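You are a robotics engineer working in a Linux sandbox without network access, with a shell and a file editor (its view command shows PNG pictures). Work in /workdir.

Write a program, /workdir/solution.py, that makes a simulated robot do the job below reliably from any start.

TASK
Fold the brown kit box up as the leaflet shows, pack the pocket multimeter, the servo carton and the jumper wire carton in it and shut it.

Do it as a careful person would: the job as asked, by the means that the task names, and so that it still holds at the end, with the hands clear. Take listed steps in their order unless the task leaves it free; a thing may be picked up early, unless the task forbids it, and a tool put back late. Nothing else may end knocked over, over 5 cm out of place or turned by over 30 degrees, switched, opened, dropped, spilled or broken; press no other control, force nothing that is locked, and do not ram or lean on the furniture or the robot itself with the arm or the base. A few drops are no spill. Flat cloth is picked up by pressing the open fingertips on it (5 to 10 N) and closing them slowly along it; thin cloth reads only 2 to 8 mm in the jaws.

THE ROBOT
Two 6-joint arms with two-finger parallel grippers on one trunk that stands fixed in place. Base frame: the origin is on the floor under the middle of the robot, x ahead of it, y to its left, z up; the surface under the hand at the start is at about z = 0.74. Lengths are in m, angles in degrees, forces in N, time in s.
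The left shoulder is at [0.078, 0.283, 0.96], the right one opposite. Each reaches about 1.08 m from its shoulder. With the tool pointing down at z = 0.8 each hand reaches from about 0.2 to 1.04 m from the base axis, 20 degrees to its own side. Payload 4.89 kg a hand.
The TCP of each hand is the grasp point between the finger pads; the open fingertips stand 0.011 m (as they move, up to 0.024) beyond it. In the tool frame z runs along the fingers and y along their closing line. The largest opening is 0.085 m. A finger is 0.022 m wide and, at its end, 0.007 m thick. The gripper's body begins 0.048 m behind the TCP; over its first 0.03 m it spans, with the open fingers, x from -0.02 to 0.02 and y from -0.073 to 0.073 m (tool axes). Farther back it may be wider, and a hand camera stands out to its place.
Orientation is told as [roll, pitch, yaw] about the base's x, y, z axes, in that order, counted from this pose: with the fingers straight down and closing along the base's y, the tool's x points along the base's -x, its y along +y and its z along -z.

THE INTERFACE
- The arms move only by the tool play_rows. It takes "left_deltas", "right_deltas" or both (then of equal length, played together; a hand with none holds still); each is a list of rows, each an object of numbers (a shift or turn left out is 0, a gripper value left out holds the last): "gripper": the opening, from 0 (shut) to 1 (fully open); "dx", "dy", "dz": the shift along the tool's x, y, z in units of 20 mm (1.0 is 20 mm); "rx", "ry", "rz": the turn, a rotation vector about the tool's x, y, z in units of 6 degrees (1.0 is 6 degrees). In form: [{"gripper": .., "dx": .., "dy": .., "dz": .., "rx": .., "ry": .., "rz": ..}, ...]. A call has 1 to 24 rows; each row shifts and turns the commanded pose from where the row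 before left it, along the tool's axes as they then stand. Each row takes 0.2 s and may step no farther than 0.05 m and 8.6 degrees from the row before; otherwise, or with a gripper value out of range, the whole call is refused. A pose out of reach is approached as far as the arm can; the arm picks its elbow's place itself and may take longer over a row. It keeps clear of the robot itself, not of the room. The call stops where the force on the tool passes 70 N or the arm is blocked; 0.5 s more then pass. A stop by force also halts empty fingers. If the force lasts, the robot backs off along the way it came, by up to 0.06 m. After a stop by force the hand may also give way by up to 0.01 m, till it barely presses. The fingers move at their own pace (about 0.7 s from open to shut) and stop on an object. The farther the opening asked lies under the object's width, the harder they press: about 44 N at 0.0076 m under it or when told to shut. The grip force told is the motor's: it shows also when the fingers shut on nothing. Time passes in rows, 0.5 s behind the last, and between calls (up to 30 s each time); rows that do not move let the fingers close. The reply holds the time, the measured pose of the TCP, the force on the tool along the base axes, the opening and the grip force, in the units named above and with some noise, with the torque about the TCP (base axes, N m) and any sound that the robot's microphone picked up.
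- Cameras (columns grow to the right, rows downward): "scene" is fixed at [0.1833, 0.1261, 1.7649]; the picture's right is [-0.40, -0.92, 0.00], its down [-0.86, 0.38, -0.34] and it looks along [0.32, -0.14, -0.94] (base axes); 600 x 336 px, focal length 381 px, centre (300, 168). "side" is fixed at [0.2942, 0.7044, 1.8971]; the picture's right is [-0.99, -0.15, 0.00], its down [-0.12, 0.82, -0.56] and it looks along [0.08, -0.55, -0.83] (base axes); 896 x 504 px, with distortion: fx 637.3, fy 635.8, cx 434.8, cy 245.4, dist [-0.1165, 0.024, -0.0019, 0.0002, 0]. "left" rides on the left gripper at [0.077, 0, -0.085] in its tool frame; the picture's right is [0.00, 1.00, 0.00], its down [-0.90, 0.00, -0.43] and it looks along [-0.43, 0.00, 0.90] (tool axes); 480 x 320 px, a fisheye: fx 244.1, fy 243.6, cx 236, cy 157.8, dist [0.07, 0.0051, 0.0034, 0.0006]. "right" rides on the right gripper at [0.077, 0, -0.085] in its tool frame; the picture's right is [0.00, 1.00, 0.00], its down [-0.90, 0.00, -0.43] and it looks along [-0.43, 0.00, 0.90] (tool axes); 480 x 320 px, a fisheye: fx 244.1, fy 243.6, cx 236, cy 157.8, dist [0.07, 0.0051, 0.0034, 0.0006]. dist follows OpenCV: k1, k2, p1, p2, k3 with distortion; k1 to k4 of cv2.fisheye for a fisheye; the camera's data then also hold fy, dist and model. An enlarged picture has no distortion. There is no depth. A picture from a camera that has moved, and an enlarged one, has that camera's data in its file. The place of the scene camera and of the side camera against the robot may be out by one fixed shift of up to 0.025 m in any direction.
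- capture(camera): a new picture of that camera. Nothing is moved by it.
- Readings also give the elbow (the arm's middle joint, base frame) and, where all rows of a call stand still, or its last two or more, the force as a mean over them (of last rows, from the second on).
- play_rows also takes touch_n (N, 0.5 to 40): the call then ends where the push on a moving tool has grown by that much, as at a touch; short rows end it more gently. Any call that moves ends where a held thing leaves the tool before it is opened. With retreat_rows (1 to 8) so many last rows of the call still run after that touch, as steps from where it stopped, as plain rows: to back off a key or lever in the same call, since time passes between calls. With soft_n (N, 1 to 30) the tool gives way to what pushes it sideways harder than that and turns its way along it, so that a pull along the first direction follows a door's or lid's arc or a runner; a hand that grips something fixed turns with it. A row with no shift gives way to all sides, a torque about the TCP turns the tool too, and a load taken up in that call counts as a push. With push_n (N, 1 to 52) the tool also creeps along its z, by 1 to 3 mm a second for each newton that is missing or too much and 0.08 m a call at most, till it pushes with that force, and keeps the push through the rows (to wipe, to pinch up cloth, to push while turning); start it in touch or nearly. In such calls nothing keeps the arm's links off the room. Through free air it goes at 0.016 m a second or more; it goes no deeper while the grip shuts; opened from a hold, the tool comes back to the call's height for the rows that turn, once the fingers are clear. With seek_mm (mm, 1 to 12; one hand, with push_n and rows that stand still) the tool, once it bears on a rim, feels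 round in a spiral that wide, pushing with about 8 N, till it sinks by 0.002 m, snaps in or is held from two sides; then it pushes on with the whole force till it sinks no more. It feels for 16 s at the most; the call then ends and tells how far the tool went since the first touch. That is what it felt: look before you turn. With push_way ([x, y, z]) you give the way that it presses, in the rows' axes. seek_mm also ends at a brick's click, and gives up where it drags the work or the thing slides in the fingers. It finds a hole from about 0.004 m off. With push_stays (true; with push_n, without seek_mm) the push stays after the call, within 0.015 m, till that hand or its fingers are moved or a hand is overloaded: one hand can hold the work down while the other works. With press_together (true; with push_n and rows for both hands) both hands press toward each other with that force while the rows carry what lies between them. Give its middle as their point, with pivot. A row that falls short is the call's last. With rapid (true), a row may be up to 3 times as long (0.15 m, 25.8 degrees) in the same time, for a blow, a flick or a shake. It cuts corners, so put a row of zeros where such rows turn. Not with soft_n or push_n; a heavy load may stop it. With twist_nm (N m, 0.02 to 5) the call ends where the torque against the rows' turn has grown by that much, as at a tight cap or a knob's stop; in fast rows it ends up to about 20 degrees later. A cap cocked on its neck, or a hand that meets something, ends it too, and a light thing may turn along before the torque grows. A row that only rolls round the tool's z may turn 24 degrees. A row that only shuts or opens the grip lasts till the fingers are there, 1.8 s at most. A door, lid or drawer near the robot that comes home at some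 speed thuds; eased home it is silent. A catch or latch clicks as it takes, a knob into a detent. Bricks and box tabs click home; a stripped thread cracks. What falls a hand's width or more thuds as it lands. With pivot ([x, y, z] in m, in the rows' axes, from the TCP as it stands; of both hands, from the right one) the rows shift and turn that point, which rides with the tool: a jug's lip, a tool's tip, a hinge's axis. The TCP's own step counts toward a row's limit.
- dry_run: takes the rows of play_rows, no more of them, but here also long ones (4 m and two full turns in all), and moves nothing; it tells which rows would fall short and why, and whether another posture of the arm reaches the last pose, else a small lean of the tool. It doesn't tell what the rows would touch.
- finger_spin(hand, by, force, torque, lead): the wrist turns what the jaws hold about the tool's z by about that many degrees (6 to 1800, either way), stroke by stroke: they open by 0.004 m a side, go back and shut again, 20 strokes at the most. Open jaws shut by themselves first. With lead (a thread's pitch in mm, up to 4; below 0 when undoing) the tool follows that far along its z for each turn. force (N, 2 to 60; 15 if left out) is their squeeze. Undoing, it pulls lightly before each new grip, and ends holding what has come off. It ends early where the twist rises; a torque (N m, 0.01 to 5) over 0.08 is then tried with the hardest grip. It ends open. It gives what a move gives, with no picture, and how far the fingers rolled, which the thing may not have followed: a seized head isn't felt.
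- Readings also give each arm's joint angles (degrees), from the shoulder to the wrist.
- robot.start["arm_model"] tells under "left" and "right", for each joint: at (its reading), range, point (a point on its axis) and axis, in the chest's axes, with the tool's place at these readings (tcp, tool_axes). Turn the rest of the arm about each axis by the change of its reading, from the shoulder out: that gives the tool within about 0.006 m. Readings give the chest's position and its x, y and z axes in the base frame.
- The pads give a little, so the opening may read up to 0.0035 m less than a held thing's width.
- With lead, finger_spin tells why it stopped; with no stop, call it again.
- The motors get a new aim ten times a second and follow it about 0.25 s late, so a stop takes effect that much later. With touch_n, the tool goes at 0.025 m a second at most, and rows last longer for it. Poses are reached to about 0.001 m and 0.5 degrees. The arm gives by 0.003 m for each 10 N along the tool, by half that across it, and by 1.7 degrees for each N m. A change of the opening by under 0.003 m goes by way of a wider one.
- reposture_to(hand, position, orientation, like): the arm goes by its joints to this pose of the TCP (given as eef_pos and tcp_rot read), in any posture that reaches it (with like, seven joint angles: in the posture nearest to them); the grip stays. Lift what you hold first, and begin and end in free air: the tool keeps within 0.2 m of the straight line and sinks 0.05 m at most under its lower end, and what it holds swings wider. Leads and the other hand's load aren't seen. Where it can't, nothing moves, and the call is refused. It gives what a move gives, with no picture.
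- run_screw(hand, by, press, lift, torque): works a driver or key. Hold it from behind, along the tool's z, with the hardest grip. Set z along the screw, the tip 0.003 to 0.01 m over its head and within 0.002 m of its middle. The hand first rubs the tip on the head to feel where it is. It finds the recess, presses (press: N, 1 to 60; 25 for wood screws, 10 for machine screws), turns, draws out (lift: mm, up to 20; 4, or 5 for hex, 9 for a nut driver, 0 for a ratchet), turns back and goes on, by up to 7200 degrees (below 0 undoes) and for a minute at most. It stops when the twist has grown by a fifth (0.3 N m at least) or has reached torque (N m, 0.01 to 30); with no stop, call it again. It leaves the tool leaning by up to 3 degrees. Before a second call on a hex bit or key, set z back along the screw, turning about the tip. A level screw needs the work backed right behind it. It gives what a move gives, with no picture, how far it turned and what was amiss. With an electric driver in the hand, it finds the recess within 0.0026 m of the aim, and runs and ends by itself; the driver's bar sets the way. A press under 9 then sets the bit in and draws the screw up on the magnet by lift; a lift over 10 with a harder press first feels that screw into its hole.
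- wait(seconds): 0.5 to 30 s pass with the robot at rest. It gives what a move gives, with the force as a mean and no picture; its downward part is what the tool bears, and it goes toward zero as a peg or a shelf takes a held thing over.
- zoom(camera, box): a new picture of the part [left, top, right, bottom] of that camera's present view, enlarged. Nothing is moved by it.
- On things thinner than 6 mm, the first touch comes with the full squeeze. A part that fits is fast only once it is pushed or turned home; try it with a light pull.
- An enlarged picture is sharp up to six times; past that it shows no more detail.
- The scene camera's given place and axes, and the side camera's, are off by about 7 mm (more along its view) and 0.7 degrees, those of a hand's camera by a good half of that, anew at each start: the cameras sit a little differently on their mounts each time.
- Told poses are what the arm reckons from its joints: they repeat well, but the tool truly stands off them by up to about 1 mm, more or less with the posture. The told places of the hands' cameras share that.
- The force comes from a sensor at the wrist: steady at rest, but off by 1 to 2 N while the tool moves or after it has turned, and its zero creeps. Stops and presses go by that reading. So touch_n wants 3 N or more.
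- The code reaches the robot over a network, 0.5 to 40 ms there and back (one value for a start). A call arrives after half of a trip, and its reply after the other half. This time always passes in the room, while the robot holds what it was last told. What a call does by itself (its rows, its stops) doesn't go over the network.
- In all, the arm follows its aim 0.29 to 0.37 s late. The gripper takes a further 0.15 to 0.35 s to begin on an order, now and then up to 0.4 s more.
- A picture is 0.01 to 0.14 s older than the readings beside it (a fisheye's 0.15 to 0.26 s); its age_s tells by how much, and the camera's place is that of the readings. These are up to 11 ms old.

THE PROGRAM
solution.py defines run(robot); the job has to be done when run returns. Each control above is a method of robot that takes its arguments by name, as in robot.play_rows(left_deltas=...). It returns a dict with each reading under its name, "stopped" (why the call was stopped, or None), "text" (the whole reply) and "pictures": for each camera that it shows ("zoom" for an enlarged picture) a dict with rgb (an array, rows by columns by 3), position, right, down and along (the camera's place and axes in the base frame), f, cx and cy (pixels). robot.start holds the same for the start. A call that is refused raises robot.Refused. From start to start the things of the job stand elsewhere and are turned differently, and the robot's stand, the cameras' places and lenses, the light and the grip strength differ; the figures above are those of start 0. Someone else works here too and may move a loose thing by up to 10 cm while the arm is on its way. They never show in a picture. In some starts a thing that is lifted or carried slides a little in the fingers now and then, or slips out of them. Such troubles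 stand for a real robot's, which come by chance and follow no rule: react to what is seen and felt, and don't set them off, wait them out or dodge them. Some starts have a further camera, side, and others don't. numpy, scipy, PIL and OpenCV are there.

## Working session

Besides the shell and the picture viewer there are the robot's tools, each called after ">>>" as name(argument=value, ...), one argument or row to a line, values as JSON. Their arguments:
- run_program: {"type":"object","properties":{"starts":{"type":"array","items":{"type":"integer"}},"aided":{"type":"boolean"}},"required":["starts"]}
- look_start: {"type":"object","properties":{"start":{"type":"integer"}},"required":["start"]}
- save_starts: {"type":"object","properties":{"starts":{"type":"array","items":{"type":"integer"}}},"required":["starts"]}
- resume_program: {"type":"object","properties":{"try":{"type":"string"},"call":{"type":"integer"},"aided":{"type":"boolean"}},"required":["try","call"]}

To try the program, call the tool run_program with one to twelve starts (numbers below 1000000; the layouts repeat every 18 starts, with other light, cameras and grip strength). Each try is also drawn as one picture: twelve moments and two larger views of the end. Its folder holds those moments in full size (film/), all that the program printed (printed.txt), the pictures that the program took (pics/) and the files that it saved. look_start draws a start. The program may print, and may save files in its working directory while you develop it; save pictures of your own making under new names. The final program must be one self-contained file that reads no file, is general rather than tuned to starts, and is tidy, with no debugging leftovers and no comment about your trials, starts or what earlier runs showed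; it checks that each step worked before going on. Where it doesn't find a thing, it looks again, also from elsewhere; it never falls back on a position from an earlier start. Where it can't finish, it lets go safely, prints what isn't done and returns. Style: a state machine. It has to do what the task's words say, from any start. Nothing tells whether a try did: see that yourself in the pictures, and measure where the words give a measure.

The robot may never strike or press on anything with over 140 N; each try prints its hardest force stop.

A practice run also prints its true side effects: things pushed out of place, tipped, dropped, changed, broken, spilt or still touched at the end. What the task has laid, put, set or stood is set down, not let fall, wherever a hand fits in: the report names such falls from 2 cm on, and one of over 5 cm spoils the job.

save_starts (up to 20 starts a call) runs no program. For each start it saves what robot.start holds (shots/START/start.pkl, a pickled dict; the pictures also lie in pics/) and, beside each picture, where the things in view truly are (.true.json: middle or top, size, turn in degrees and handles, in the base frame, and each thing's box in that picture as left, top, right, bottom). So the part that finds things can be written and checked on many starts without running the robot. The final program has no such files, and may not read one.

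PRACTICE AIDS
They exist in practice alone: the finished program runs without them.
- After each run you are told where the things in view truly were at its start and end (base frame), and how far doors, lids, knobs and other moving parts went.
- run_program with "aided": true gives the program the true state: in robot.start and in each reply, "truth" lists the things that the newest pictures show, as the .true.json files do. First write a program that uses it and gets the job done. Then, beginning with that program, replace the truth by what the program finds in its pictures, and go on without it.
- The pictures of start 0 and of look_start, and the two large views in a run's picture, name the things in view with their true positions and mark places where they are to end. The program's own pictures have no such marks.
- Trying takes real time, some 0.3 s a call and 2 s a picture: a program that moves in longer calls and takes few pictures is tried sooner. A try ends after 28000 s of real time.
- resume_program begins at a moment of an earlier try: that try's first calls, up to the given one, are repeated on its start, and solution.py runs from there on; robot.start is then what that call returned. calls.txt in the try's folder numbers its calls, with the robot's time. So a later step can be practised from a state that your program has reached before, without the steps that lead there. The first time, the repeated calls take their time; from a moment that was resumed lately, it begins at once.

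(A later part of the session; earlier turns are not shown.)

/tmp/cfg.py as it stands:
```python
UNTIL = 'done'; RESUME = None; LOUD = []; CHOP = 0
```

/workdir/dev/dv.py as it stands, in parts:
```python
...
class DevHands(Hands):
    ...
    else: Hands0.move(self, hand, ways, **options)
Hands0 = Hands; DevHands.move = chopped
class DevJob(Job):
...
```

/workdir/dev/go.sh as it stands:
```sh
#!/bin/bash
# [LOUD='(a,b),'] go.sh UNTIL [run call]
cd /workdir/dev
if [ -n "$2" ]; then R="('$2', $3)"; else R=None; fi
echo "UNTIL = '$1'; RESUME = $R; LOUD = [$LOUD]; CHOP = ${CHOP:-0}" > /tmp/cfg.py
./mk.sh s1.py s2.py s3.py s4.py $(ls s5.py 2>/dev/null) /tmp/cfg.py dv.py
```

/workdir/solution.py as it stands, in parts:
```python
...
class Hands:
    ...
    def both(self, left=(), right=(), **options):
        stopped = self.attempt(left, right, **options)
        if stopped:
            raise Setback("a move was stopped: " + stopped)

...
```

>>> run_program(
  starts=[19,20,22,23,24,25],
  aided=true,
)

```text
start 19: the program ran to its end; ended at 226 s after 105 calls; force stops 1, the hardest at 70 N; side effects: none; picture: runs/049_start19/film.png
truly, at the start (base frame, m): brown kit box middle [0.419, -0.158, 0.741], turned -179.0 degrees; pocket multimeter middle [0.335, 0.196, 0.748], turned -55.0 degrees; brown kit box inside top [0.419, -0.159, 0.743], turned -179.0 degrees; servo carton middle [0.467, 0.133, 0.75], turned -90.0 degrees; jumper wire carton middle [0.609, 0.196, 0.748], turned -159.0 degrees; brown kit box left back ear middle [0.547, -0.26, 0.741], turned to 0.0 degrees (shut 90.0, open 0.0); brown kit box left lid wing middle [0.539, -0.364, 0.741], turned to 0.0 degrees (shut 90.0, open 0.0); wiring chart middle [0.747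, 0.535, 0.915], turned -90.0 degrees; brown kit box left side middle [0.545, -0.155, 0.741], turned to 0.0 degrees (shut 90.0, open 0.0); brown kit box back wall middle [0.421, -0.263, 0.741], turned to -0.0 degrees (shut 90.0, open 0.0); brown kit box lid middle [0.423, -0.364, 0.741], turned to 0.0 degrees (shut 90.0, open 0.0); box leaflet middle [0.718, -0.078, 0.873], turned -96.0 degrees; brown kit box lid flap middle [0.425, -0.46, 0.741], turned to 0.0 degrees (shut 90.0, open 0.0); yellow patch plug middle [0.449, 0.278, 0.746], turned -90.0 degrees; yellow patch plug middle [0.449, 0.368, 0.746], turned -90.0 degrees; brown kit box left front ear middle [0.543, -0.048, 0.741], turned to -0.0 degrees (shut 90.0, open 0.0)
truly, at the end (base frame, m): brown kit box middle [0.416, -0.136, 0.741], turned 180.0 degrees; pocket multimeter middle [0.335, 0.196, 0.748], turned -55.0 degrees; brown kit box inside top [0.416, -0.137, 0.743], turned 180.0 degrees; servo carton middle [0.467, 0.133, 0.75], turned -90.0 degrees; jumper wire carton middle [0.609, 0.196, 0.748], turned -159.0 degrees; brown kit box back wall middle [0.416, -0.242, 0.742], turned to 0.0 degrees (shut 90.0, open 0.0); brown kit box front wall middle [0.417, -0.03, 0.742], turned to 0.1 degrees (shut 90.0, open 0.0); brown kit box right side middle [0.291, -0.135, 0.742], turned to 0.1 degrees (shut 90.0, open 0.0); brown kit box left side middle [0.542, -0.136, 0.742], turned to 0.1 degrees (shut 90.0, open 0.0); brown kit box wall top middle [0.417, -0.003, 0.742], turned to -0.1 degrees (shut 90.0, open 0.0); brown kit box right back ear middle [0.291, -0.241, 0.742], turned to 0.4 degrees (shut 90.0, open 0.0); brown kit box left back ear middle [0.541, -0.241, 0.742], turned to 0.2 degrees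 (shut 90.0, open 0.0); brown kit box inner wall middle [0.417, 0.024, 0.742], turned to 0.0 degrees (shut 90.0, open 0.0); brown kit box right front ear middle [0.291, -0.028, 0.742], turned to 0.0 degrees (shut 90.0, open 0.0); brown kit box left front ear middle [0.542, -0.029, 0.742], turned to 0.0 degrees (shut 90.0, open 0.0); brown kit box lid middle [0.416, -0.342, 0.742], turned to -0.0 degrees (shut 90.0, open 0.0)
truly, parts that move: brown kit box left back ear turns from 90 (shut) to 0 (open) degrees: 0 at the start, 0 to 0.2 on the way, 0.2 at the end; brown kit box left lid wing turns from 90 (shut) to 0 (open) degrees: 0 at the start, 0 to 0.2 on the way, 0.2 at the end; brown kit box left side turns from 90 (shut) to 0 (open) degrees: 0 at the start, 0 to 0.1 on the way, 0.1 at the end; brown kit box back wall turns from 90 (shut) to 0 (open) degrees: -0 at the start, -0 to 0.1 on the way, 0 at the end; brown kit box lid turns from 90 (shut) to 0 (open) degrees: 0 at the start, -0.1 to 0 on the way, -0 at the end; brown kit box lid flap turns from 90 (shut) to 0 (open) degrees: 0 at the start, 0 to 0.1 on the way, 0 at the end; brown kit box left front ear turns from 90 (shut) to 0 (open) degrees: -0 at the start, -0 to 0.1 on the way, 0 at the end; brown kit box right back ear turns from 90 (shut) to 0 (open) degrees: 0 at the start, 0 to 0.4 on the way, 0.4 at the end
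sides: a move was stopped: stopped in row 6 (right hand): the force on the tool passed its limit at 70 N (the readings are from after the stop); the commanded pose is now the measured one
sides: ('side', -1) stands at 51 degrees only
sides: ('side', -1) stands at 51 degrees only
sides: ('side', -1) stands at 51 degrees only
sides: ('side', -1) stands at 51 degrees only
Not done: sides, ears, front, roll, lock, slide, back, wings, flap, lift, pack, stow, shut

start 20: the program ran to its end; ended at 615 s after 315 calls; force stops 2, the hardest at 70 N; side effects: none; picture: runs/049_start20/film.png
truly, at the start (base frame, m): brown kit box middle [0.382, -0.068, 0.741], turned -161.0 degrees; pocket multimeter middle [0.287, 0.152, 0.748], turned 160.0 degrees; brown kit box inside top [0.383, -0.07, 0.743], turned -161.0 degrees; servo carton middle [0.41, 0.188, 0.75], turned -165.0 degrees; jumper wire carton middle [0.512, 0.15, 0.748], turned 125.0 degrees; box leaflet middle [0.695, -0.09, 0.873], turned -90.0 degrees; brown kit box left back ear middle [0.535, -0.126, 0.741], turned to 0.0 degrees (shut 90.0, open 0.0); wiring chart middle [0.697, 0.585, 0.915], turned -90.0 degrees; brown kit box left side middle [0.501, -0.027, 0.741], turned to 0.0 degrees (shut 90.0, open 0.0); brown kit box left lid wing middle [0.56, -0.228, 0.741], turned to 0.0 degrees (shut 90.0, open 0.0); brown kit box back wall middle [0.417, -0.168, 0.741], turned to -0.0 degrees (shut 90.0, open 0.0); brown kit box lid middle [0.45, -0.263, 0.741], turned to 0.0 degrees (shut 90.0, open 0.0); brown kit box left front ear middle [0.466, 0.075, 0.741], turned to -0.0 degrees (shut 90.0, open 0.0); brown kit box lid flap middle [0.482, -0.354, 0.741], turned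 to 0.0 degrees (shut 90.0, open 0.0); brown kit box front wall middle [0.348, 0.032, 0.741], turned to -0.0 degrees (shut 90.0, open 0.0); brown kit box right back ear middle [0.298, -0.209, 0.741], turned to 0.0 degrees (shut 90.0, open 0.0)
truly, at the end (base frame, m): brown kit box middle [0.413, -0.027, 0.741], turned -180.0 degrees; pocket multimeter middle [0.368, -0.051, 0.751], turned 180.0 degrees; brown kit box inside top [0.413, -0.029, 0.743], turned -180.0 degrees; servo carton middle [0.449, 0.006, 0.753], turned -180.0 degrees; jumper wire carton middle [0.453, -0.056, 0.751], turned -180.0 degrees; brown kit box wall top middle [0.413, 0.051, 0.789], turned to 90.8 degrees (shut 90.0, open 0.0); brown kit box right front ear middle [0.34, 0.051, 0.766], turned to 89.6 degrees (shut 90.0, open 0.0); brown kit box lid middle [0.413, -0.034, 0.789], turned to 92.9 degrees (shut 90.0, open 0.0); brown kit box right lid wing middle [0.317, -0.032, 0.771], turned to 93.1 degrees (shut 90.0, open 0.0); brown kit box lid flap middle [0.413, 0.043, 0.769], turned to 85.4 degrees (shut 90.0, open 0.0); brown kit box right side middle [0.311, -0.028, 0.766], turned to 89.3 degrees (shut 90.0, open 0.0); brown kit box inner wall middle [0.413, 0.048, 0.766], turned to 89.7 degrees (shut 90.0, open 0.0); brown kit box front wall middle [0.413, 0.055, 0.766], turned to 89.4 degrees (shut 90.0, open 0.0); brown kit box right back ear middle [0.339, -0.106, 0.766], turned to 89.4 degrees (shut 90.0, open 0.0); brown kit box left front ear middle [0.485, 0.051, 0.766], turned to 89.6 degrees (shut 90.0, open 0.0); brown kit box back wall middle [0.413, -0.11, 0.766], turned to 87.4 degrees (shut 90.0, open 0.0)
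truly, parts that move: brown kit box left back ear turns from 90 (shut) to 0 (open) degrees: 0 at the start, -55 to 170.6 on the way, 89.4 at the end; brown kit box left side turns from 90 (shut) to 0 (open) degrees: 0 at the start, 0 to 153.6 on the way, 89.9 at the end; brown kit box left lid wing turns from 90 (shut) to 0 (open) degrees: 0 at the start, 0 to 158.9 on the way, 93.8 at the end; brown kit box back wall turns from 90 (shut) to 0 (open) degrees: -0 at the start, -1.1 to 90.5 on the way, 87.4 at the end; brown kit box lid turns from 90 (shut) to 0 (open) degrees: 0 at the start, -1.9 to 92.9 on the way, 92.9 at the end; brown kit box left front ear turns from 90 (shut) to 0 (open) degrees: -0 at the start, -55.1 to 166.9 on the way, 89.6 at the end; brown kit box lid flap turns from 90 (shut) to 0 (open) degrees: 0 at the start, 0 to 112.9 on the way, 85.4 at the end; brown kit box front wall turns from 90 (shut) to 0 (open) degrees: -0 at the start, -0.1 to 90.5 on the way, 89.4 at the end
square: a move was stopped: stopped in row 3 (left hand): the force on the tool passed its limit at 70 N (the readings are from after the stop); the commanded pose is now the measured one
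square: a move was stopped: stopped in row 4 (left hand): the force on the tool passed its limit at 70 N (the readings are from after the stop); the commanded pose is now the measured one
The box is folded, packed and shut.

start 22: the program ran to its end; ended at 636 s after 329 calls; force stops 3, the hardest at 70 N; side effects: none; picture: runs/049_start22/film.png
truly, at the start (base frame, m): brown kit box middle [0.415, -0.209, 0.741], turned 152.0 degrees; pocket multimeter middle [0.326, 0.06, 0.748], turned -15.0 degrees; brown kit box inside top [0.414, -0.21, 0.743], turned 152.0 degrees; servo carton middle [0.41, 0.056, 0.75], turned 103.0 degrees; jumper wire carton middle [0.572, 0.022, 0.748], turned -112.0 degrees; box leaflet middle [0.736, -0.315, 0.873], turned -88.0 degrees; yellow patch plug middle [0.449, 0.178, 0.746], turned -90.0 degrees; yellow patch plug middle [0.449, 0.268, 0.746], turned -90.0 degrees; brown kit box left back ear middle [0.477, -0.36, 0.741], turned to 0.0 degrees (shut 90.0, open 0.0); brown kit box inner wall middle [0.49, -0.067, 0.741], turned to -0.0 degrees (shut 90.0, open 0.0); brown kit box left side middle [0.526, -0.267, 0.741], turned to 0.0 degrees (shut 90.0, open 0.0); brown kit box wall top middle [0.477, -0.091, 0.741], turned to -0.0 degrees (shut 90.0, open 0.0); brown kit box left lid wing middle [0.419, -0.448, 0.741], turned to 0.0 degrees (shut 90.0, open 0.0); yellow patch lead middle [0.349, 0.223, 0.743]; blue patch plug middle [0.449, 0.323, 0.746], turned -90.0 degrees; brown kit box front wall middle [0.465, -0.115, 0.741], turned to -0.0 degrees (shut 90.0, open 0.0)
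truly, at the end (base frame, m): brown kit box middle [0.445, -0.11, 0.741], turned 180.0 degrees; pocket multimeter middle [0.4, -0.134, 0.751], turned 0.0 degrees; brown kit box inside top [0.445, -0.111, 0.743], turned 180.0 degrees; servo carton middle [0.481, -0.076, 0.753], turned 0.0 degrees; jumper wire carton middle [0.485, -0.14, 0.751], turned 0.0 degrees; brown kit box wall top middle [0.445, -0.031, 0.79], turned to 90.5 degrees (shut 90.0, open 0.0); brown kit box right front ear middle [0.373, -0.031, 0.766], turned to 89.6 degrees (shut 90.0, open 0.0); brown kit box lid middle [0.445, -0.117, 0.789], turned to 92.9 degrees (shut 90.0, open 0.0); brown kit box right lid wing middle [0.349, -0.113, 0.771], turned to 93.7 degrees (shut 90.0, open 0.0); brown kit box lid flap middle [0.445, -0.039, 0.769], turned to 85.4 degrees (shut 90.0, open 0.0); brown kit box right side middle [0.343, -0.109, 0.766], turned to 89.3 degrees (shut 90.0, open 0.0); brown kit box inner wall middle [0.445, -0.034, 0.766], turned to 90.0 degrees (shut 90.0, open 0.0); brown kit box front wall middle [0.445, -0.028, 0.766], turned to 89.4 degrees (shut 90.0, open 0.0); brown kit box right back ear middle [0.37, -0.188, 0.766], turned to 89.4 degrees (shut 90.0, open 0.0); brown kit box left front ear middle [0.517, -0.031, 0.766], turned to 89.6 degrees (shut 90.0, open 0.0); brown kit box back wall middle [0.445, -0.192, 0.766], turned to 87.4 degrees (shut 90.0, open 0.0)
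truly, parts that move: brown kit box left back ear turns from 90 (shut) to 0 (open) degrees: 0 at the start, -54.2 to 168.5 on the way, 89.4 at the end; brown kit box inner wall turns from 90 (shut) to 0 (open) degrees: -0 at the start, -0 to 109.6 on the way, 90 at the end; brown kit box left side turns from 90 (shut) to 0 (open) degrees: 0 at the start, 0 to 153.4 on the way, 89.9 at the end; brown kit box wall top turns from 90 (shut) to 0 (open) degrees: -0 at the start, -0.1 to 98.4 on the way, 90.5 at the end; brown kit box left lid wing turns from 90 (shut) to 0 (open) degrees: 0 at the start, 0 to 160 on the way, 94.5 at the end; brown kit box front wall turns from 90 (shut) to 0 (open) degrees: -0 at the start, -0.1 to 90.5 on the way, 89.4 at the end; brown kit box back wall turns from 90 (shut) to 0 (open) degrees: -0 at the start, -1.1 to 90.5 on the way, 87.4 at the end; brown kit box right side turns from 90 (shut) to 0 (open) degrees: 0 at the start, 0 to 154.4 on the way, 89.3 at the end
square: a move was stopped: stopped in row 4 (right hand): the force on the tool passed its limit at 70 N (the readings are from after the stop); the commanded pose is now the measured one
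square: a move was stopped: stopped in row 9 (right hand): the force on the tool passed its limit at 70 N (the readings are from after the stop); the commanded pose is now the measured one
square: a move was stopped: stopped in row 5 (right hand): the force on the tool passed its limit at 70 N (the readings are from after the stop); the commanded pose is now the measured one
The box is folded, packed and shut.

start 23: the program ran to its end; ended at 614 s after 304 calls; force stops 0; side effects: none; picture: runs/049_start23/film.png
truly, at the start (base frame, m): brown kit box middle [0.377, -0.204, 0.741], turned -161.0 degrees; pocket multimeter middle [0.279, 0.069, 0.748], turned 25.0 degrees; brown kit box inside top [0.378, -0.206, 0.743], turned -161.0 degrees; servo carton middle [0.275, 0.176, 0.75], turned 152.0 degrees; jumper wire carton middle [0.49, 0.107, 0.748], turned 42.0 degrees; box leaflet middle [0.676, -0.122, 0.873], turned -85.0 degrees; brown kit box left lid wing middle [0.553, -0.365, 0.741], turned to 0.0 degrees (shut 90.0, open 0.0); brown kit box left back ear middle [0.529, -0.264, 0.741], turned to 0.0 degrees (shut 90.0, open 0.0); yellow patch plug middle [0.4, 0.228, 0.746], turned -90.0 degrees; yellow patch plug middle [0.4, 0.318, 0.746], turned -90.0 degrees; brown kit box lid middle [0.443, -0.399, 0.741], turned to 0.0 degrees (shut 90.0, open 0.0); brown kit box left side middle [0.496, -0.164, 0.741], turned to 0.0 degrees (shut 90.0, open 0.0); blue patch plug middle [0.4, 0.373, 0.746], turned -90.0 degrees; brown kit box back wall middle [0.411, -0.304, 0.741], turned to -0.0 degrees (shut 90.0, open 0.0); brown kit box lid flap middle [0.474, -0.49, 0.741], turned to 0.0 degrees (shut 90.0, open 0.0);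 wiring chart middle [0.697, 0.485, 0.915], turned -90.0 degrees
truly, at the end (base frame, m): brown kit box middle [0.383, -0.074, 0.741], turned 180.0 degrees; pocket multimeter middle [0.339, -0.097, 0.751], turned 0.0 degrees; brown kit box inside top [0.383, -0.076, 0.743], turned 180.0 degrees; servo carton middle [0.421, -0.041, 0.753], turned -180.0 degrees; jumper wire carton middle [0.423, -0.106, 0.751], turned 180.0 degrees; brown kit box wall top middle [0.383, 0.004, 0.79], turned to 89.8 degrees (shut 90.0, open 0.0); brown kit box right front ear middle [0.311, 0.004, 0.766], turned to 89.6 degrees (shut 90.0, open 0.0); brown kit box lid middle [0.383, -0.082, 0.789], turned to 92.8 degrees (shut 90.0, open 0.0); brown kit box right lid wing middle [0.287, -0.078, 0.771], turned to 94.4 degrees (shut 90.0, open 0.0); brown kit box lid flap middle [0.383, -0.004, 0.769], turned to 85.6 degrees (shut 90.0, open 0.0); brown kit box right side middle [0.281, -0.074, 0.766], turned to 90.0 degrees (shut 90.0, open 0.0); brown kit box inner wall middle [0.383, 0.001, 0.766], turned to 90.6 degrees (shut 90.0, open 0.0); brown kit box front wall middle [0.383, 0.007, 0.766], turned to 89.4 degrees (shut 90.0, open 0.0); brown kit box right back ear middle [0.308, -0.153, 0.765], turned to 89.4 degrees (shut 90.0, open 0.0); brown kit box left front ear middle [0.455, 0.004, 0.766], turned to 89.6 degrees (shut 90.0, open 0.0); brown kit box back wall middle [0.383, -0.157, 0.766], turned to 87.4 degrees (shut 90.0, open 0.0)
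truly, parts that move: brown kit box left lid wing turns from 90 (shut) to 0 (open) degrees: 0 at the start, 0 to 158.4 on the way, 93.5 at the end; brown kit box left back ear turns from 90 (shut) to 0 (open) degrees: 0 at the start, -46.1 to 168 on the way, 89.4 at the end; brown kit box lid turns from 90 (shut) to 0 (open) degrees: 0 at the start, -1.9 to 92.8 on the way, 92.8 at the end; brown kit box left side turns from 90 (shut) to 0 (open) degrees: 0 at the start, 0 to 151.2 on the way, 89.9 at the end; brown kit box back wall turns from 90 (shut) to 0 (open) degrees: -0 at the start, -1.3 to 90.5 on the way, 87.4 at the end; brown kit box lid flap turns from 90 (shut) to 0 (open) degrees: 0 at the start, 0 to 112.1 on the way, 85.6 at the end; brown kit box right side turns from 90 (shut) to 0 (open) degrees: 0 at the start, 0 to 154.3 on the way, 90 at the end; brown kit box right back ear turns from 90 (shut) to 0 (open) degrees: 0 at the start, -57.7 to 167.3 on the way, 89.4 at the end
The box is folded, packed and shut.

start 24: the program ran to its end; ended at 612 s after 297 calls; force stops 0; side effects: none; picture: runs/049_start24/film.png
truly, at the start (base frame, m): brown kit box middle [0.452, -0.176, 0.741], turned 165.0 degrees; pocket multimeter middle [0.334, 0.115, 0.748], turned 5.0 degrees; brown kit box inside top [0.452, -0.178, 0.743], turned 165.0 degrees; servo carton middle [0.457, 0.09, 0.75], turned -79.0 degrees; jumper wire carton middle [0.563, 0.1, 0.748], turned 11.0 degrees; box leaflet middle [0.743, -0.167, 0.873], turned -89.0 degrees; brown kit box left back ear middle [0.545, -0.311, 0.741], turned to 0.0 degrees (shut 90.0, open 0.0); yellow patch plug middle [0.45, 0.228, 0.746], turned -90.0 degrees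; brown kit box left side middle [0.573, -0.21, 0.741], turned to 0.0 degrees (shut 90.0, open 0.0); yellow patch plug middle [0.45, 0.318, 0.746], turned -90.0 degrees; brown kit box left lid wing middle [0.508, -0.409, 0.741], turned to 0.0 degrees (shut 90.0, open 0.0); brown kit box inner wall middle [0.495, -0.022, 0.741], turned to -0.0 degrees (shut 90.0, open 0.0); brown kit box left front ear middle [0.602, -0.106, 0.741], turned to -0.0 degrees (shut 90.0, open 0.0); blue patch plug middle [0.45, 0.373, 0.746], turned -90.0 degrees; wiring chart middle [0.747, 0.485, 0.915], turned -90.0 degrees; brown kit box wall top middle [0.487, -0.048, 0.741], turned to -0.0 degrees (shut 90.0, open 0.0)
truly, at the end (base frame, m): brown kit box middle [0.455, -0.073, 0.741], turned -180.0 degrees; pocket multimeter middle [0.411, -0.097, 0.751], turned 0.0 degrees; brown kit box inside top [0.455, -0.075, 0.743], turned -180.0 degrees; servo carton middle [0.495, -0.039, 0.753], turned -180.0 degrees; jumper wire carton middle [0.495, -0.103, 0.751], turned 0.0 degrees; brown kit box wall top middle [0.455, 0.005, 0.79], turned to 89.6 degrees (shut 90.0, open 0.0); brown kit box right front ear middle [0.383, 0.005, 0.766], turned to 89.6 degrees (shut 90.0, open 0.0); brown kit box lid middle [0.455, -0.08, 0.789], turned to 92.8 degrees (shut 90.0, open 0.0); brown kit box right lid wing middle [0.359, -0.077, 0.771], turned to 93.5 degrees (shut 90.0, open 0.0); brown kit box lid flap middle [0.455, -0.002, 0.769], turned to 85.4 degrees (shut 90.0, open 0.0); brown kit box right side middle [0.353, -0.073, 0.766], turned to 89.9 degrees (shut 90.0, open 0.0); brown kit box inner wall middle [0.455, 0.002, 0.766], turned to 90.9 degrees (shut 90.0, open 0.0);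 brown kit box front wall middle [0.455, 0.009, 0.766], turned to 89.4 degrees (shut 90.0, open 0.0); brown kit box right back ear middle [0.38, -0.152, 0.766], turned to 89.4 degrees (shut 90.0, open 0.0); brown kit box left front ear middle [0.527, 0.005, 0.766], turned to 89.6 degrees (shut 90.0, open 0.0); brown kit box back wall middle [0.455, -0.156, 0.766], turned to 87.4 degrees (shut 90.0, open 0.0)
truly, parts that move: brown kit box left back ear turns from 90 (shut) to 0 (open) degrees: 0 at the start, -49.7 to 171.1 on the way, 89.4 at the end; brown kit box left side turns from 90 (shut) to 0 (open) degrees: 0 at the start, 0 to 152.1 on the way, 89.2 at the end; brown kit box left lid wing turns from 90 (shut) to 0 (open) degrees: 0 at the start, 0 to 160 on the way, 94.3 at the end; brown kit box inner wall turns from 90 (shut) to 0 (open) degrees: -0 at the start, -0 to 108.6 on the way, 90.9 at the end; brown kit box left front ear turns from 90 (shut) to 0 (open) degrees: -0 at the start, -49.7 to 166.1 on the way, 89.6 at the end; brown kit box wall top turns from 90 (shut) to 0 (open) degrees: -0 at the start, -0.1 to 97.9 on the way, 89.6 at the end; brown kit box back wall turns from 90 (shut) to 0 (open) degrees: -0 at the start, -1.1 to 90.5 on the way, 87.4 at the end; brown kit box right back ear turns from 90 (shut) to 0 (open) degrees: 0 at the start, -55.5 to 171.8 on the way, 89.4 at the end
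The box is folded, packed and shut.

start 25: the program ran to its end; ended at 619 s after 305 calls; force stops 0; side effects: none; picture: runs/049_start25/film.png
truly, at the start (base frame, m): brown kit box middle [0.46, -0.179, 0.741], turned 174.0 degrees; pocket multimeter middle [0.384, 0.159, 0.748], turned 139.0 degrees; brown kit box inside top [0.46, -0.181, 0.743], turned 174.0 degrees; servo carton middle [0.609, 0.143, 0.75], turned 41.0 degrees; jumper wire carton middle [0.505, 0.054, 0.748], turned -5.0 degrees; brown kit box left back ear middle [0.573, -0.298, 0.741], turned to 0.0 degrees (shut 90.0, open 0.0); brown kit box left lid wing middle [0.551, -0.4, 0.741], turned to 0.0 degrees (shut 90.0, open 0.0); brown kit box left side middle [0.585, -0.193, 0.741], turned to 0.0 degrees (shut 90.0, open 0.0); brown kit box back wall middle [0.448, -0.284, 0.741], turned to -0.0 degrees (shut 90.0, open 0.0); brown kit box lid middle [0.437, -0.384, 0.741], turned to 0.0 degrees (shut 90.0, open 0.0); box leaflet middle [0.761, -0.155, 0.873], turned -85.0 degrees; brown kit box left front ear middle [0.597, -0.086, 0.741], turned to -0.0 degrees (shut 90.0, open 0.0); brown kit box lid flap middle [0.426, -0.479, 0.741], turned to 0.0 degrees (shut 90.0, open 0.0); yellow patch plug middle [0.499, 0.228, 0.746], turned -90.0 degrees; brown kit box right back ear middle [0.324, -0.269, 0.741], turned to 0.0 degrees (shut 90.0, open 0.0); brown kit box front wall middle [0.472, -0.074, 0.741], turned to -0.0 degrees (shut 90.0, open 0.0)
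truly, at the end (base frame, m): brown kit box middle [0.464, -0.096, 0.741], turned 180.0 degrees; pocket multimeter middle [0.421, -0.121, 0.751], turned 180.0 degrees; brown kit box inside top [0.464, -0.098, 0.743], turned 180.0 degrees; servo carton middle [0.505, -0.062, 0.753], turned 0.0 degrees; jumper wire carton middle [0.507, -0.126, 0.751], turned 0.0 degrees; brown kit box wall top middle [0.465, -0.018, 0.79], turned to 88.7 degrees (shut 90.0, open 0.0); brown kit box right front ear middle [0.393, -0.017, 0.766], turned to 89.6 degrees (shut 90.0, open 0.0); brown kit box lid middle [0.464, -0.103, 0.789], turned to 92.7 degrees (shut 90.0, open 0.0); brown kit box right lid wing middle [0.368, -0.1, 0.771], turned to 92.3 degrees (shut 90.0, open 0.0); brown kit box lid flap middle [0.465, -0.026, 0.769], turned to 86.7 degrees (shut 90.0, open 0.0); brown kit box right side middle [0.363, -0.096, 0.766], turned to 90.0 degrees (shut 90.0, open 0.0); brown kit box inner wall middle [0.465, -0.021, 0.766], turned to 90.7 degrees (shut 90.0, open 0.0); brown kit box front wall middle [0.465, -0.014, 0.766], turned to 89.4 degrees (shut 90.0, open 0.0); brown kit box right back ear middle [0.39, -0.174, 0.765], turned to 89.4 degrees (shut 90.0, open 0.0); brown kit box left front ear middle [0.537, -0.018, 0.766], turned to 89.6 degrees (shut 90.0, open 0.0); brown kit box back wall middle [0.464, -0.179, 0.766], turned to 87.4 degrees (shut 90.0, open 0.0)
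truly, parts that move: brown kit box left back ear turns from 90 (shut) to 0 (open) degrees: 0 at the start, -41.9 to 172 on the way, 89.4 at the end; brown kit box left lid wing turns from 90 (shut) to 0 (open) degrees: 0 at the start, 0 to 159.4 on the way, 94.2 at the end; brown kit box left side turns from 90 (shut) to 0 (open) degrees: 0 at the start, 0 to 150 on the way, 89.9 at the end; brown kit box back wall turns from 90 (shut) to 0 (open) degrees: -0 at the start, -0.7 to 90.5 on the way, 87.4 at the end; brown kit box lid turns from 90 (shut) to 0 (open) degrees: 0 at the start, -1.8 to 92.7 on the way, 92.7 at the end; brown kit box left front ear turns from 90 (shut) to 0 (open) degrees: -0 at the start, -42 to 166.3 on the way, 89.6 at the end; brown kit box lid flap turns from 90 (shut) to 0 (open) degrees: 0 at the start, 0 to 114.1 on the way, 86.7 at the end; brown kit box right back ear turns from 90 (shut) to 0 (open) degrees: 0 at the start, -52.8 to 172 on the way, 89.4 at the end
pack: the servo carton is no longer under the hand
The box is folded, packed and shut.
```

```bash
cd /workdir/runs; cut -c1-230 049_start19/log.txt | head -50; for s in 20 22; do echo "### $s"; awk '/== square/,/== sides/' 049_start$s/log.txt | cut -c1-200; done
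```

```text
== survey call=0 t=0.0
== square call=13 t=13.2
[20] l box 411,-134,0.4 m0.92 err [-0.5 -0.1] 0.6 
== sides call=20 t=30.7
[25] l box 411,-134,0.4 m0.92 err [-0.8  0.1] 0.6 
   NOTE 27 ['stopped in row 6 (right hand): the force on the tool passed its limit at 70 N (the readings are from after the stop); the commanded pose is now the measured one']
[27] SETBACK a move was stopped: stopped in row 6 (right hand): the force on the tool passed its limit  l[-158.    20.9    1.3] e[0. 0. 0.] w0.0 r[ 1.3 -1.7  9.2] e[0. 0. 0.] w0.0 
== recover call=27 t=44.3
[33] l box 414,-134,-0.2 m0.89 err [ 0.3 -0.6] 0.2 sideN=45/0 sideF=2/0
== square call=33 t=54.4
== sides call=33 t=54.4
[38] l box 415,-134,-0.1 m0.87 err [-0.6 -0.8] 0.1 sideN=49/0
[46] l box 415,-134,-0.2 m0.87 err [-0.6 -0.8] 0.2 sideN=51/0 earNf=-5/0 earNb=-27/0
[46] SETBACK ('side', -1) stands at 51 degrees only l[ -0.1  88.7 219.9] e[0. 0. 0.] w0.0 r[-1.1 -0.8  8.7] e[-0.3  0.1 12.2] w0.0 
== recover call=46 t=90.7
[52] l box 415,-134,-0.2 m0.86 err [ 0.3 -0.6] 0.2 sideN=46/0 sideF=1/0
== square call=52 t=98.2
== sides call=52 t=98.2
[57] l box 415,-134,-0.3 m0.87 err [-0.1 -0.6] 0.3 sideN=50/0 earNb=-24/0
[65] l box 415,-134,-0.3 m0.88 err [-0.1 -0.7] 0.3 sideN=51/0 earNf=-4/0 earNb=-27/0
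[65] SETBACK ('side', -1) stands at 51 degrees only l[ -0.3  89.8 219.3] e[0. 0. 0.] w0.0 r[-0.6 -0.7  8.6] e[-0.4  0.2 12.1] w0.0 
== recover call=65 t=135.2
[71] l box 415,-134,-0.3 m0.86 err [ 0.  -0.6] 0.3 sideN=47/0 sideF=1/0
== square call=71 t=142.7
== sides call=71 t=142.7
[76] l box 416,-134,-0.3 m0.90 err [-0.7 -0.6] 0.3 sideN=50/0 earNb=-20/0
[84] l box 416,-134,-0.4 m0.88 err [ 0.2 -0.6] 0.4 sideN=51/0 earNf=-5/0 earNb=-27/0
[84] SETBACK ('side', -1) stands at 51 degrees only l[ -0.1  89.6 219.6] e[0. 0. 0.] w0.0 r[-1.4 -0.1  8.9] e[-0.7  0.6 12.4] w0.0 
== recover call=84 t=178.9
[90] l box 416,-135,-0.3 m0.84 err [ 0.2 -0.2] 0.3 sideN=46/0 sideF=1/0
== square call=90 t=186.5
== sides call=90 t=186.5
[95] l box 416,-135,-0.3 m0.89 err [ 0.1 -0.2] 0.3 sideN=50/0 earNb=-24/0
[103] l box 416,-135,-0.3 m0.88 err [-0.4 -0.2] 0.3 sideN=51/0 earNf=-5/0 earNb=-27/0
[103] SETBACK ('side', -1) stands at 51 degrees only l[ -0.1  89.6 219.2] e[0. 0. 0.] w0.0 r[-0.9  0.1  8.8] e[-0.6  0.8 12.2] w0.0 
### 20
== square call=13 t=13.7
   NOTE 16 ['stopped in row 3 (left hand): the force on the tool passed its limit at 70 N (the readings are from after the stop); the commanded pose is now the measured one']
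[16] SETBACK a move was stopped: stopped in row 3 (left hand): the force on the tool passed its limit a l[  7.5 144.2   5.5] e[0. 0. 0.] w0.0 r[  35.9 -190.5    5.3] e[0. 0. 0.] w0.0 
== recover call=16 t=25.8
[22] l box 384,-77,17.3 m0.93 err [-0.   0.2] -0.3 
== square call=22 t=32.6
   NOTE 25 ['stopped in row 4 (left hand): the force on the tool passed its limit at 70 N (the readings are from after the stop); the commanded pose is now the measured one']
[25] SETBACK a move was stopped: stopped in row 4 (left hand): the force on the tool passed its limit a l[ 13.4 141.3   5.6] e[0. 0. 0.] w0.0 r[  31.  -195.8    5.5] e[0. 0. 0.] w0.0 
== recover call=25 t=37.7
[31] l box 387,-89,14.3 m0.93 err [0.3 0.1] -0.3 
== square call=31 t=44.7
[38] l box 402,-127,1.9 m0.93 err [0.3 0. ] 0.1 
== sides call=38 t=55.0
### 22
== square call=13 t=13.1
   NOTE 16 ['stopped in row 4 (right hand): the force on the tool passed its limit at 70 N (the readings are from after the stop); the commanded pose is now the measured one']
[16] SETBACK a move was stopped: stopped in row 4 (right hand): the force on the tool passed its limit  l[ -3.4 149.2   5.5] e[0. 0. 0.] w0.0 r[  73.9 -179.6    4.9] e[0. 0. 0.] w0.0 
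== recover call=16 t=25.8
[22] l box 414,-213,-25.9 m0.88 err [0.2 0.6] -0.1 
== square call=22 t=32.7
   NOTE 25 ['stopped in row 9 (right hand): the force on the tool passed its limit at 70 N (the readings are from after the stop); the commanded pose is now the measured one']
[25] SETBACK a move was stopped: stopped in row 9 (right hand): the force on the tool passed its limit  l[-18.2 135.5   5.4] e[0. 0. 0.] w0.0 r[ 125.9 -169.6    4.9] e[0. 0. 0.] w0.0 
== recover call=25 t=38.8
[31] l box 422,-231,-15.7 m0.91 err [0.6 1. ] -0.3 
== square call=31 t=45.9
   NOTE 34 ['stopped in row 5 (right hand): the force on the tool passed its limit at 70 N (the readings are from after the stop); the commanded pose is now the measured one']
[34] SETBACK a move was stopped: stopped in row 5 (right hand): the force on the tool passed its limit  l[-11.7 151.7   5.4] e[0. 0. 0.] w0.0 r[  76.3 -173.4    4.8] e[0. 0. 0.] w0.0 
== recover call=34 t=51.5
[40] l box 424,-233,-11.7 m0.93 err [0.6 0.4] -0.3 
== square call=40 t=58.8
[47] l box 437,-240,-0.6 m0.93 err [0.5 0.7] -0.4 
== sides call=47 t=69.4
```

View /workdir/runs/049_start19/film.png

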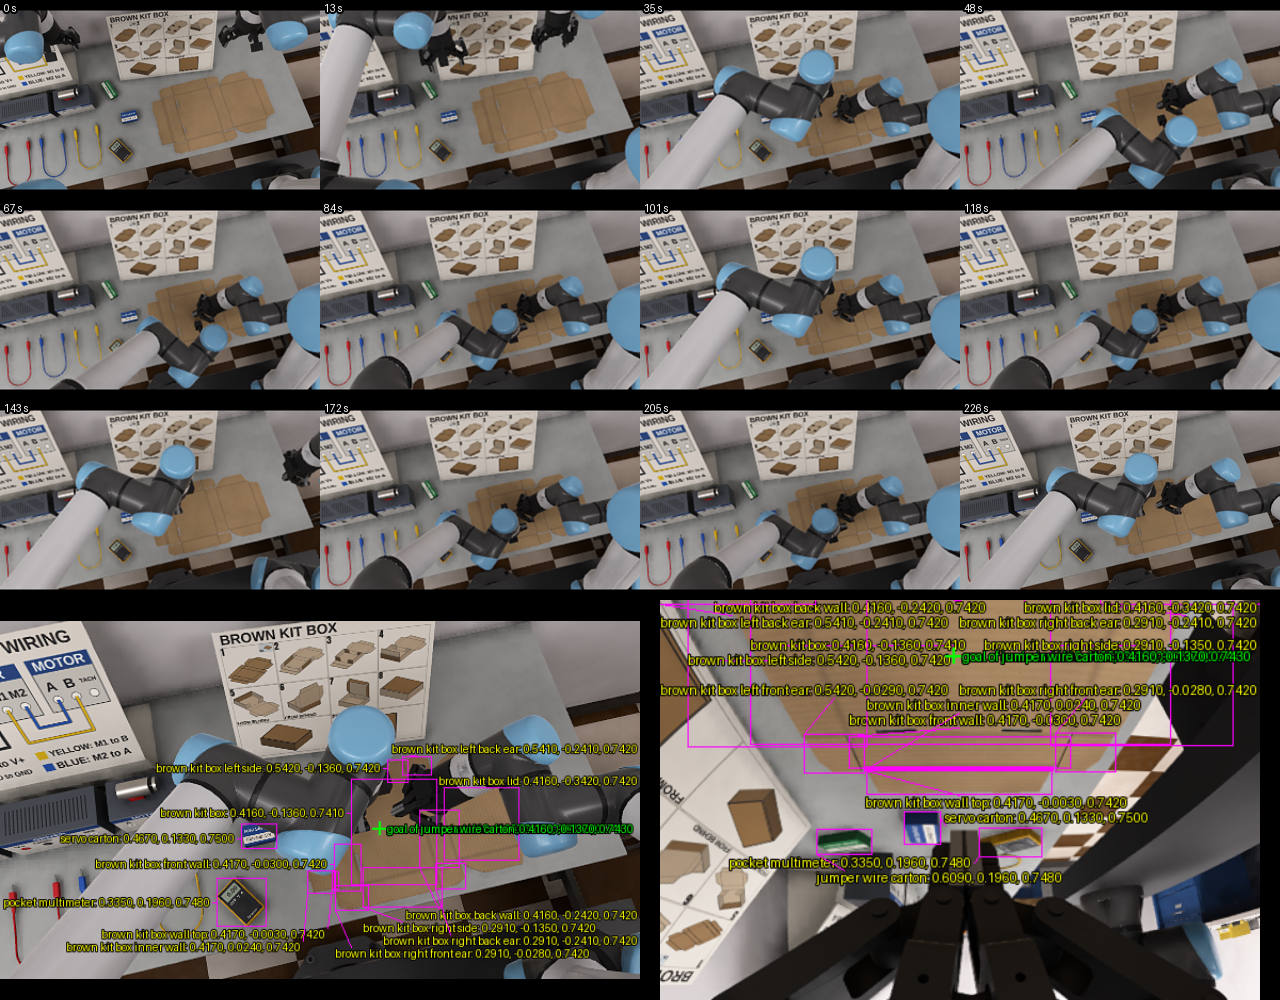

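```bash
cd /workdir/runs; sed -n 14,20p 049_start22/calls.txt | cut -c1-600; grep -c "passed its limit" 03[56]*/printed.txt; grep -h "FORCE" 049*/log.txt | head -20; cd ../dev; python3 - <<'E'
s=open('dv.py').read()
s=s.replace("Hands0 = Hands; DevHands.move = chopped","""def chopped_both(self, left=(), right=(), **options):
    if CHOP and len(left) == len(right) > CHOP and any(a <= self.n + 1 <= b for a, b in LOUD):
        for k in range(0, len(left), CHOP): Hands0.both(self, left[k:k + CHOP], right[k:k + CHOP], **options)
    else: Hands0.both(self, left, right, **options)
Hands0 = Hands; DevHands.move = chopped; DevHands.both = chopped_both""")
open('dv.py','w').write(s)
E
LOUD='(13,60)' CHOP=1 ./go.sh sides 049_start22 13; echo "RETRIES = 0" >> ../solution.py
```

```text
14 22.9 s play_rows
15 24.5 s play_rows
16 25.8 s play_rows
17 27.0 s play_rows
18 28.8 s play_rows
19 30.2 s play_rows
20 31.7 s play_rows
035_start11/printed.txt:0
035_start8/printed.txt:0
035_start9/printed.txt:0
036_start0/printed.txt:0
036_start1/printed.txt:0
036_start10/printed.txt:0
036_start13/printed.txt:0
036_start14/printed.txt:0
036_start15/printed.txt:0
036_start17/printed.txt:0
036_start2/printed.txt:0
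036_start3/printed.txt:0
036_start4/printed.txt:0
036_start5/printed.txt:0
036_start9/printed.txt:0
```

>>> resume_program(
  try="049_start22",
  call=13,
  aided=true,
)

```text
start 22: the program ran to its end; ended at 51 s after 37 calls; force stops 0; side effects: none; picture: runs/050_start22/film.png
truly, at the start (base frame, m): brown kit box middle [0.415, -0.209, 0.741], turned 152.0 degrees; pocket multimeter middle [0.326, 0.06, 0.748], turned -15.0 degrees; brown kit box inside top [0.414, -0.21, 0.743], turned 152.0 degrees; servo carton middle [0.41, 0.056, 0.75], turned 103.0 degrees; jumper wire carton middle [0.572, 0.022, 0.748], turned -112.0 degrees; box leaflet middle [0.736, -0.315, 0.873], turned -88.0 degrees; yellow patch plug middle [0.449, 0.178, 0.746], turned -90.0 degrees; yellow patch plug middle [0.449, 0.268, 0.746], turned -90.0 degrees; brown kit box left back ear middle [0.477, -0.36, 0.741], turned to 0.0 degrees (shut 90.0, open 0.0); brown kit box inner wall middle [0.49, -0.067, 0.741], turned to -0.0 degrees (shut 90.0, open 0.0); brown kit box left side middle [0.526, -0.267, 0.741], turned to 0.0 degrees (shut 90.0, open 0.0); brown kit box wall top middle [0.477, -0.091, 0.741], turned to -0.0 degrees (shut 90.0, open 0.0); brown kit box left lid wing middle [0.419, -0.448, 0.741], turned to 0.0 degrees (shut 90.0, open 0.0); yellow patch lead middle [0.349, 0.223, 0.743]; blue patch plug middle [0.449, 0.323, 0.746], turned -90.0 degrees; brown kit box front wall middle [0.465, -0.115, 0.741], turned to -0.0 degrees (shut 90.0, open 0.0)
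truly, at the end (base frame, m): brown kit box middle [0.44, -0.24, 0.742], turned 179.0 degrees; pocket multimeter middle [0.326, 0.06, 0.748], turned -15.0 degrees; brown kit box inside top [0.44, -0.242, 0.743], turned 179.0 degrees; servo carton middle [0.41, 0.056, 0.75], turned 103.0 degrees; jumper wire carton middle [0.572, 0.022, 0.748], turned -112.0 degrees; brown kit box lid middle [0.437, -0.446, 0.741], turned to 0.0 degrees (shut 90.0, open 0.0); brown kit box left lid wing middle [0.553, -0.451, 0.742], turned to 0.5 degrees (shut 90.0, open 0.0); brown kit box back wall middle [0.438, -0.346, 0.742], turned to -0.0 degrees (shut 90.0, open 0.0); brown kit box left back ear middle [0.564, -0.347, 0.742], turned to 0.0 degrees (shut 90.0, open 0.0); brown kit box lid flap middle [0.436, -0.542, 0.742], turned to 0.2 degrees (shut 90.0, open 0.0); brown kit box front wall middle [0.441, -0.134, 0.742], turned to 0.0 degrees (shut 90.0, open 0.0); brown kit box wall top middle [0.441, -0.107, 0.742], turned to -0.1 degrees (shut 90.0, open 0.0); brown kit box right lid wing middle [0.322, -0.448, 0.742], turned to 0.2 degrees (shut 90.0, open 0.0); brown kit box inner wall middle [0.441, -0.08, 0.741], turned to 0.1 degrees (shut 90.0, open 0.0); box leaflet middle [0.736, -0.315, 0.873], turned -88.0 degrees; brown kit box left side middle [0.565, -0.241, 0.742], turned to 0.1 degrees (shut 90.0, open 0.0)
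truly, parts that move: brown kit box left back ear turns from 90 (shut) to 0 (open) degrees: 0 at the start, 0 to 0 on the way, 0 at the end; brown kit box inner wall turns from 90 (shut) to 0 (open) degrees: -0 at the start, -0 to 0.2 on the way, 0.1 at the end; brown kit box left side turns from 90 (shut) to 0 (open) degrees: 0 at the start, 0 to 0.1 on the way, 0.1 at the end; brown kit box wall top turns from 90 (shut) to 0 (open) degrees: -0 at the start, -0.2 to -0 on the way, -0.1 at the end; brown kit box left lid wing turns from 90 (shut) to 0 (open) degrees: 0 at the start, 0 to 0.5 on the way, 0.5 at the end; brown kit box front wall turns from 90 (shut) to 0 (open) degrees: -0 at the start, -0.1 to -0 on the way, 0 at the end; brown kit box back wall turns from 90 (shut) to 0 (open) degrees: -0 at the start, -0.1 to -0 on the way, -0 at the end; brown kit box right side turns from 90 (shut) to 0 (open) degrees: 0 at the start, 0 to 0 on the way, 0 at the end
```

```bash
cd /workdir/runs; cat $(ls -d 0* | tail -1)/log.txt | cut -c1-170
```

```text
== square call=14 t=14.1
    15 l[ -0.3 154.1 201.8] e[-0.3 -0.2 -0.1] F[0. 3. 1.] w0.0 r[  45.  -179.2  202.5] e[ 0.1 -0.1  0.5] F[ 1. -1.  2.] w0.0 inner=-0 top=-0 front=-0 earNf=-0
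    16 l[ -0.6 153.9  17.9] e[-0.5 -0.3  0.9] F[0. 3. 1.] w0.0 r[  44.5 -179.    18.3] e[-0.5  0.2  1.3] F[ 1. -1.  2.] w0.0 inner=-0 top=-0 front=-0 earNf=-0
    17 l[ -0.6 154.    5. ] e[-0.6 -0.2  5.1] F[-3.  3. 12.] w0.0 r[  45.1 -179.1    4.7] e[0.2 0.1 4.7] F[-1. -1. 15.] w0.0 inner=0 top=0 front=-0 earNf=-0
    18 l[ -1.  153.    4.9] e[1.8 1.1 5. ] F[3. 4. 8.] w0.0 r[  56.2 -179.1    4.5] e[-1.3  0.1  4.6] F[-5. -1. 17.] w0.0 inner=0 top=-0 front=-0 earNf=0
    19 l[ -4.1 150.3   5.1] e[1.4 1.2 5.1] F[ 3.  5. 11.] w0.0 r[  68.6 -178.9    4.6] e[-1.5 -0.1  4.7] F[-4. -5. 18.] w0.0 inner=0 top=-0 front=-0 earNf=0
    20 l[ -6.6 147.4   5. ] e[1.6 1.3 5. ] F[ 3.  5. 11.] w0.0 r[  81.3 -178.3    4.5] e[-1.3 -0.3  4.6] F[-5. -4. 16.] w0.0 inner=0 top=-0 front=-0 earNf=0
    21 l[ -9.  144.1   5.2] e[2.  1.5 5.2] F[ 3.  5. 10.] w0.0 r[  93.5 -176.8    4.6] e[-1.2 -0.1  4.6] F[-5. -2. 17.] w0.0 inner=0 top=-0 front=-0 earNf=0
    22 l[-12.1 139.9   5. ] e[1.5 1.  5. ] F[ 3.  4. 10.] w0.0 r[ 105.8 -175.3    4.6] e[-1.  -0.1  4.7] F[-4. -3. 18.] w0.0 inner=0 top=-0 front=-0 earNf=0
    23 l[-15.1 135.8   5.2] e[1.2 0.9 5.2] F[2. 5. 9.] w0.0 r[ 118.1 -173.7    4.8] e[-0.5 -0.6  4.8] F[-4. -4. 17.] w0.0 inner=0 top=-0 front=-0 earNf=0
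    24 l[-17.  131.9   5. ] e[1.8 1.3 5. ] F[ 4.  4. 10.] w0.0 r[ 129.1 -171.5    4.5] e[-1.1 -0.6  4.5] F[-5. -4. 18.] w0.0 inner=0 top=-0 front=-0 earNf=0
    25 l[-19.6 127.2   5.2] e[1.6 1.3 5.2] F[3. 5. 9.] w0.0 r[ 141.3 -168.7    4.6] e[-0.6 -0.4  4.6] F[-3. -6. 18.] w0.0 inner=0 top=-0 front=-0 earNf=0
    26 l[-22.2 122.1   5. ] e[1.3 1.2 5. ] F[ 0.  6. 12.] w0.0 r[ 152.5 -165.9    4.5] e[-0.6 -0.4  4.6] F[-3. -5. 17.] w0.0 inner=0 top=-0 front=-0 earNf=0
    27 l[-24.1 120.7  12. ] e[-0.5 -0.1  0. ] F[-0.  3.  0.] w0.0 r[ 153.  -165.7   12.3] e[-0.1 -0.3  0.4] F[ 1. -2.  2.] w0.0 inner=0 top=-0 front=0 earNf=0 sideN=0
    28 l[-23.6 121.1 202.7] e[-0.   0.2  0.7] F[0. 3. 1.] w0.0 r[ 152.7 -165.4  202.6] e[-0.4  0.1  0.7] F[ 1. -2.  2.] w0.0 inner=0 top=-0 front=0 earNf=0 sideN=0
    29 l[-20.9 147.9 202.5] e[-0.   0.2  0.5] F[0. 2. 0.] w0.0 inner=0 top=-0 front=0 earNf=0 sideN=0
    30 l[ -0.8 100.3 260.4] e[-0.9  0.3  0.4] F[0. 3. 0.] w0.0 front=0 top=-0 inner=0
[32] l box 434,-239,-11.2 m0.93 err [0.5 1.2] 0.2 
    33 l[  0.6 153.4 202.1] e[ 0.7 -0.8  0.1] F[1. 3. 1.] w0.0 r[  44.9 -179.2  202.6] e[-0.2  0.   0.6] F[ 1. -2.  2.] w0.0 inner=0 top=-0 front=0 earNf=0
    34 l[  0.2 153.   17.1] e[ 0.3 -1.2  0.1] F[1. 3. 0.] w0.0 r[  44.6 -179.1   17.7] e[-0.4  0.1  0.7] F[ 1. -2.  3.] w0.0 inner=0 top=-0 front=0 earNf=0
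    35 l[  0.4 153.9   5.1] e[ 0.4 -0.3  5.1] F[-1.  3. 10.] w0.0 r[  44.4 -179.4    4.6] e[-0.6 -0.1  4.7] F[-0. -1. 12.] w0.0 inner=0 top=-0 front=-0 earNf=0
    36 l[ -1.7 153.3   5.1] e[ 2.6 -0.7  5.1] F[ 5.  3. 11.] w0.0 r[  49.8 -177.9    4.8] e[-0.7 -0.1  4.8] F[-3. -3. 14.] w0.0 inner=0 top=-0 front=-0 earNf=0
    37 l[ -6.4 152.9   5.2] e[ 2.3 -0.7  5.2] F[ 5.  3. 10.] w0.0 r[  55.4 -176.9    4.8] e[-0.9 -0.5  4.9] F[-4. -3. 14.] w0.0 inner=0 top=-0 front=-0 earNf=0
    38 l[-10.7 152.5   5.1] e[ 2.5 -0.7  5.1] F[ 4.  2. 11.] w0.0 r[  61.3 -175.4    4.6] e[-0.5 -0.7  4.7] F[-4. -6. 14.] w0.0 inner=0 top=-0 front=-0 earNf=0
    39 l[-15.7 152.3   5.1] e[ 1.9 -0.3  5.1] F[5. 3. 9.] w0.0 r[  66.6 -173.3    4.6] e[-0.8 -0.5  4.6] F[-5. -2. 16.] w0.0 inner=0 top=-0 front=-0 earNf=0
    40 l[-20.  151.4   5.1] e[ 2.  -0.5  5.1] F[4. 4. 8.] w0.0 r[  71.8 -171.2    4.6] e[-1.1 -0.3  4.7] F[-3. -5. 13.] w0.0 inner=0 top=-0 front=-0 earNf=0
    41 l[-24.6 150.8   5.1] e[ 1.7 -0.3  5.1] F[4. 2. 8.] w0.0 r[  77.8 -169.     4.6] e[-0.5 -0.4  4.7] F[-4. -3. 16.] w0.0 inner=0 top=-0 front=-0 earNf=0
    42 l[-28.9 149.2   5.1] e[ 1.8 -0.9  5.1] F[3. 4. 9.] w0.0 r[  82.7 -167.3    4.6] e[-0.9 -0.9  4.7] F[-3. -5. 13.] w0.0 inner=0 top=-0 front=-0 earNf=0
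    43 l[-33.8 148.5   5. ] e[ 1.3 -0.4  5. ] F[4. 3. 9.] w0.0 r[  87.8 -164.4    4.7] e[-1.  -0.6  4.8] F[-4. -5. 15.] w0.0 inner=0 top=-0 front=-0 earNf=0
    44 l[-37.3 147.2   5. ] e[ 2.1 -0.4  5. ] F[ 4.  4. 10.] w0.0 r[  93.4 -161.8    4.6] e[-0.5 -0.5  4.7] F[-4. -4. 15.] w0.0 inner=0 top=-0 front=-0 earNf=0
    45 l[-39.3 146.6  12.5] e[ 0.2 -1.   0.5] F[0. 2. 0.] w0.0 r[  93.5 -160.8   13.3] e[-0.4  0.4  1.3] F[ 1. -2.  2.] w0.0 inner=0 top=-0 front=0 earNf=0
    46 l[-39.7 147.1 203.1] e[-0.3 -0.5  1.1] F[0. 1. 0.] w0.0 r[  93.5 -161.   203. ] e[-0.4  0.2  1.1] F[ 1. -2.  2.] w0.0 inner=0 top=-0 front=0 earNf=0
    47 l[-16.9 152.6 202.8] e[-0.3 -0.5  0.8] F[1. 2. 0.] w0.0 inner=0 top=-0 front=0 earNf=0
    48 l[  0.4  99.8 261. ] e[ 0.5 -0.2  1. ] F[ 1.  2. -0.] w0.0 front=0 top=-0 inner=0
[50] l box 439,-240,-0.6 m0.93 err [1.3 0.2] -0.4 
== sides call=50 t=50.5
```

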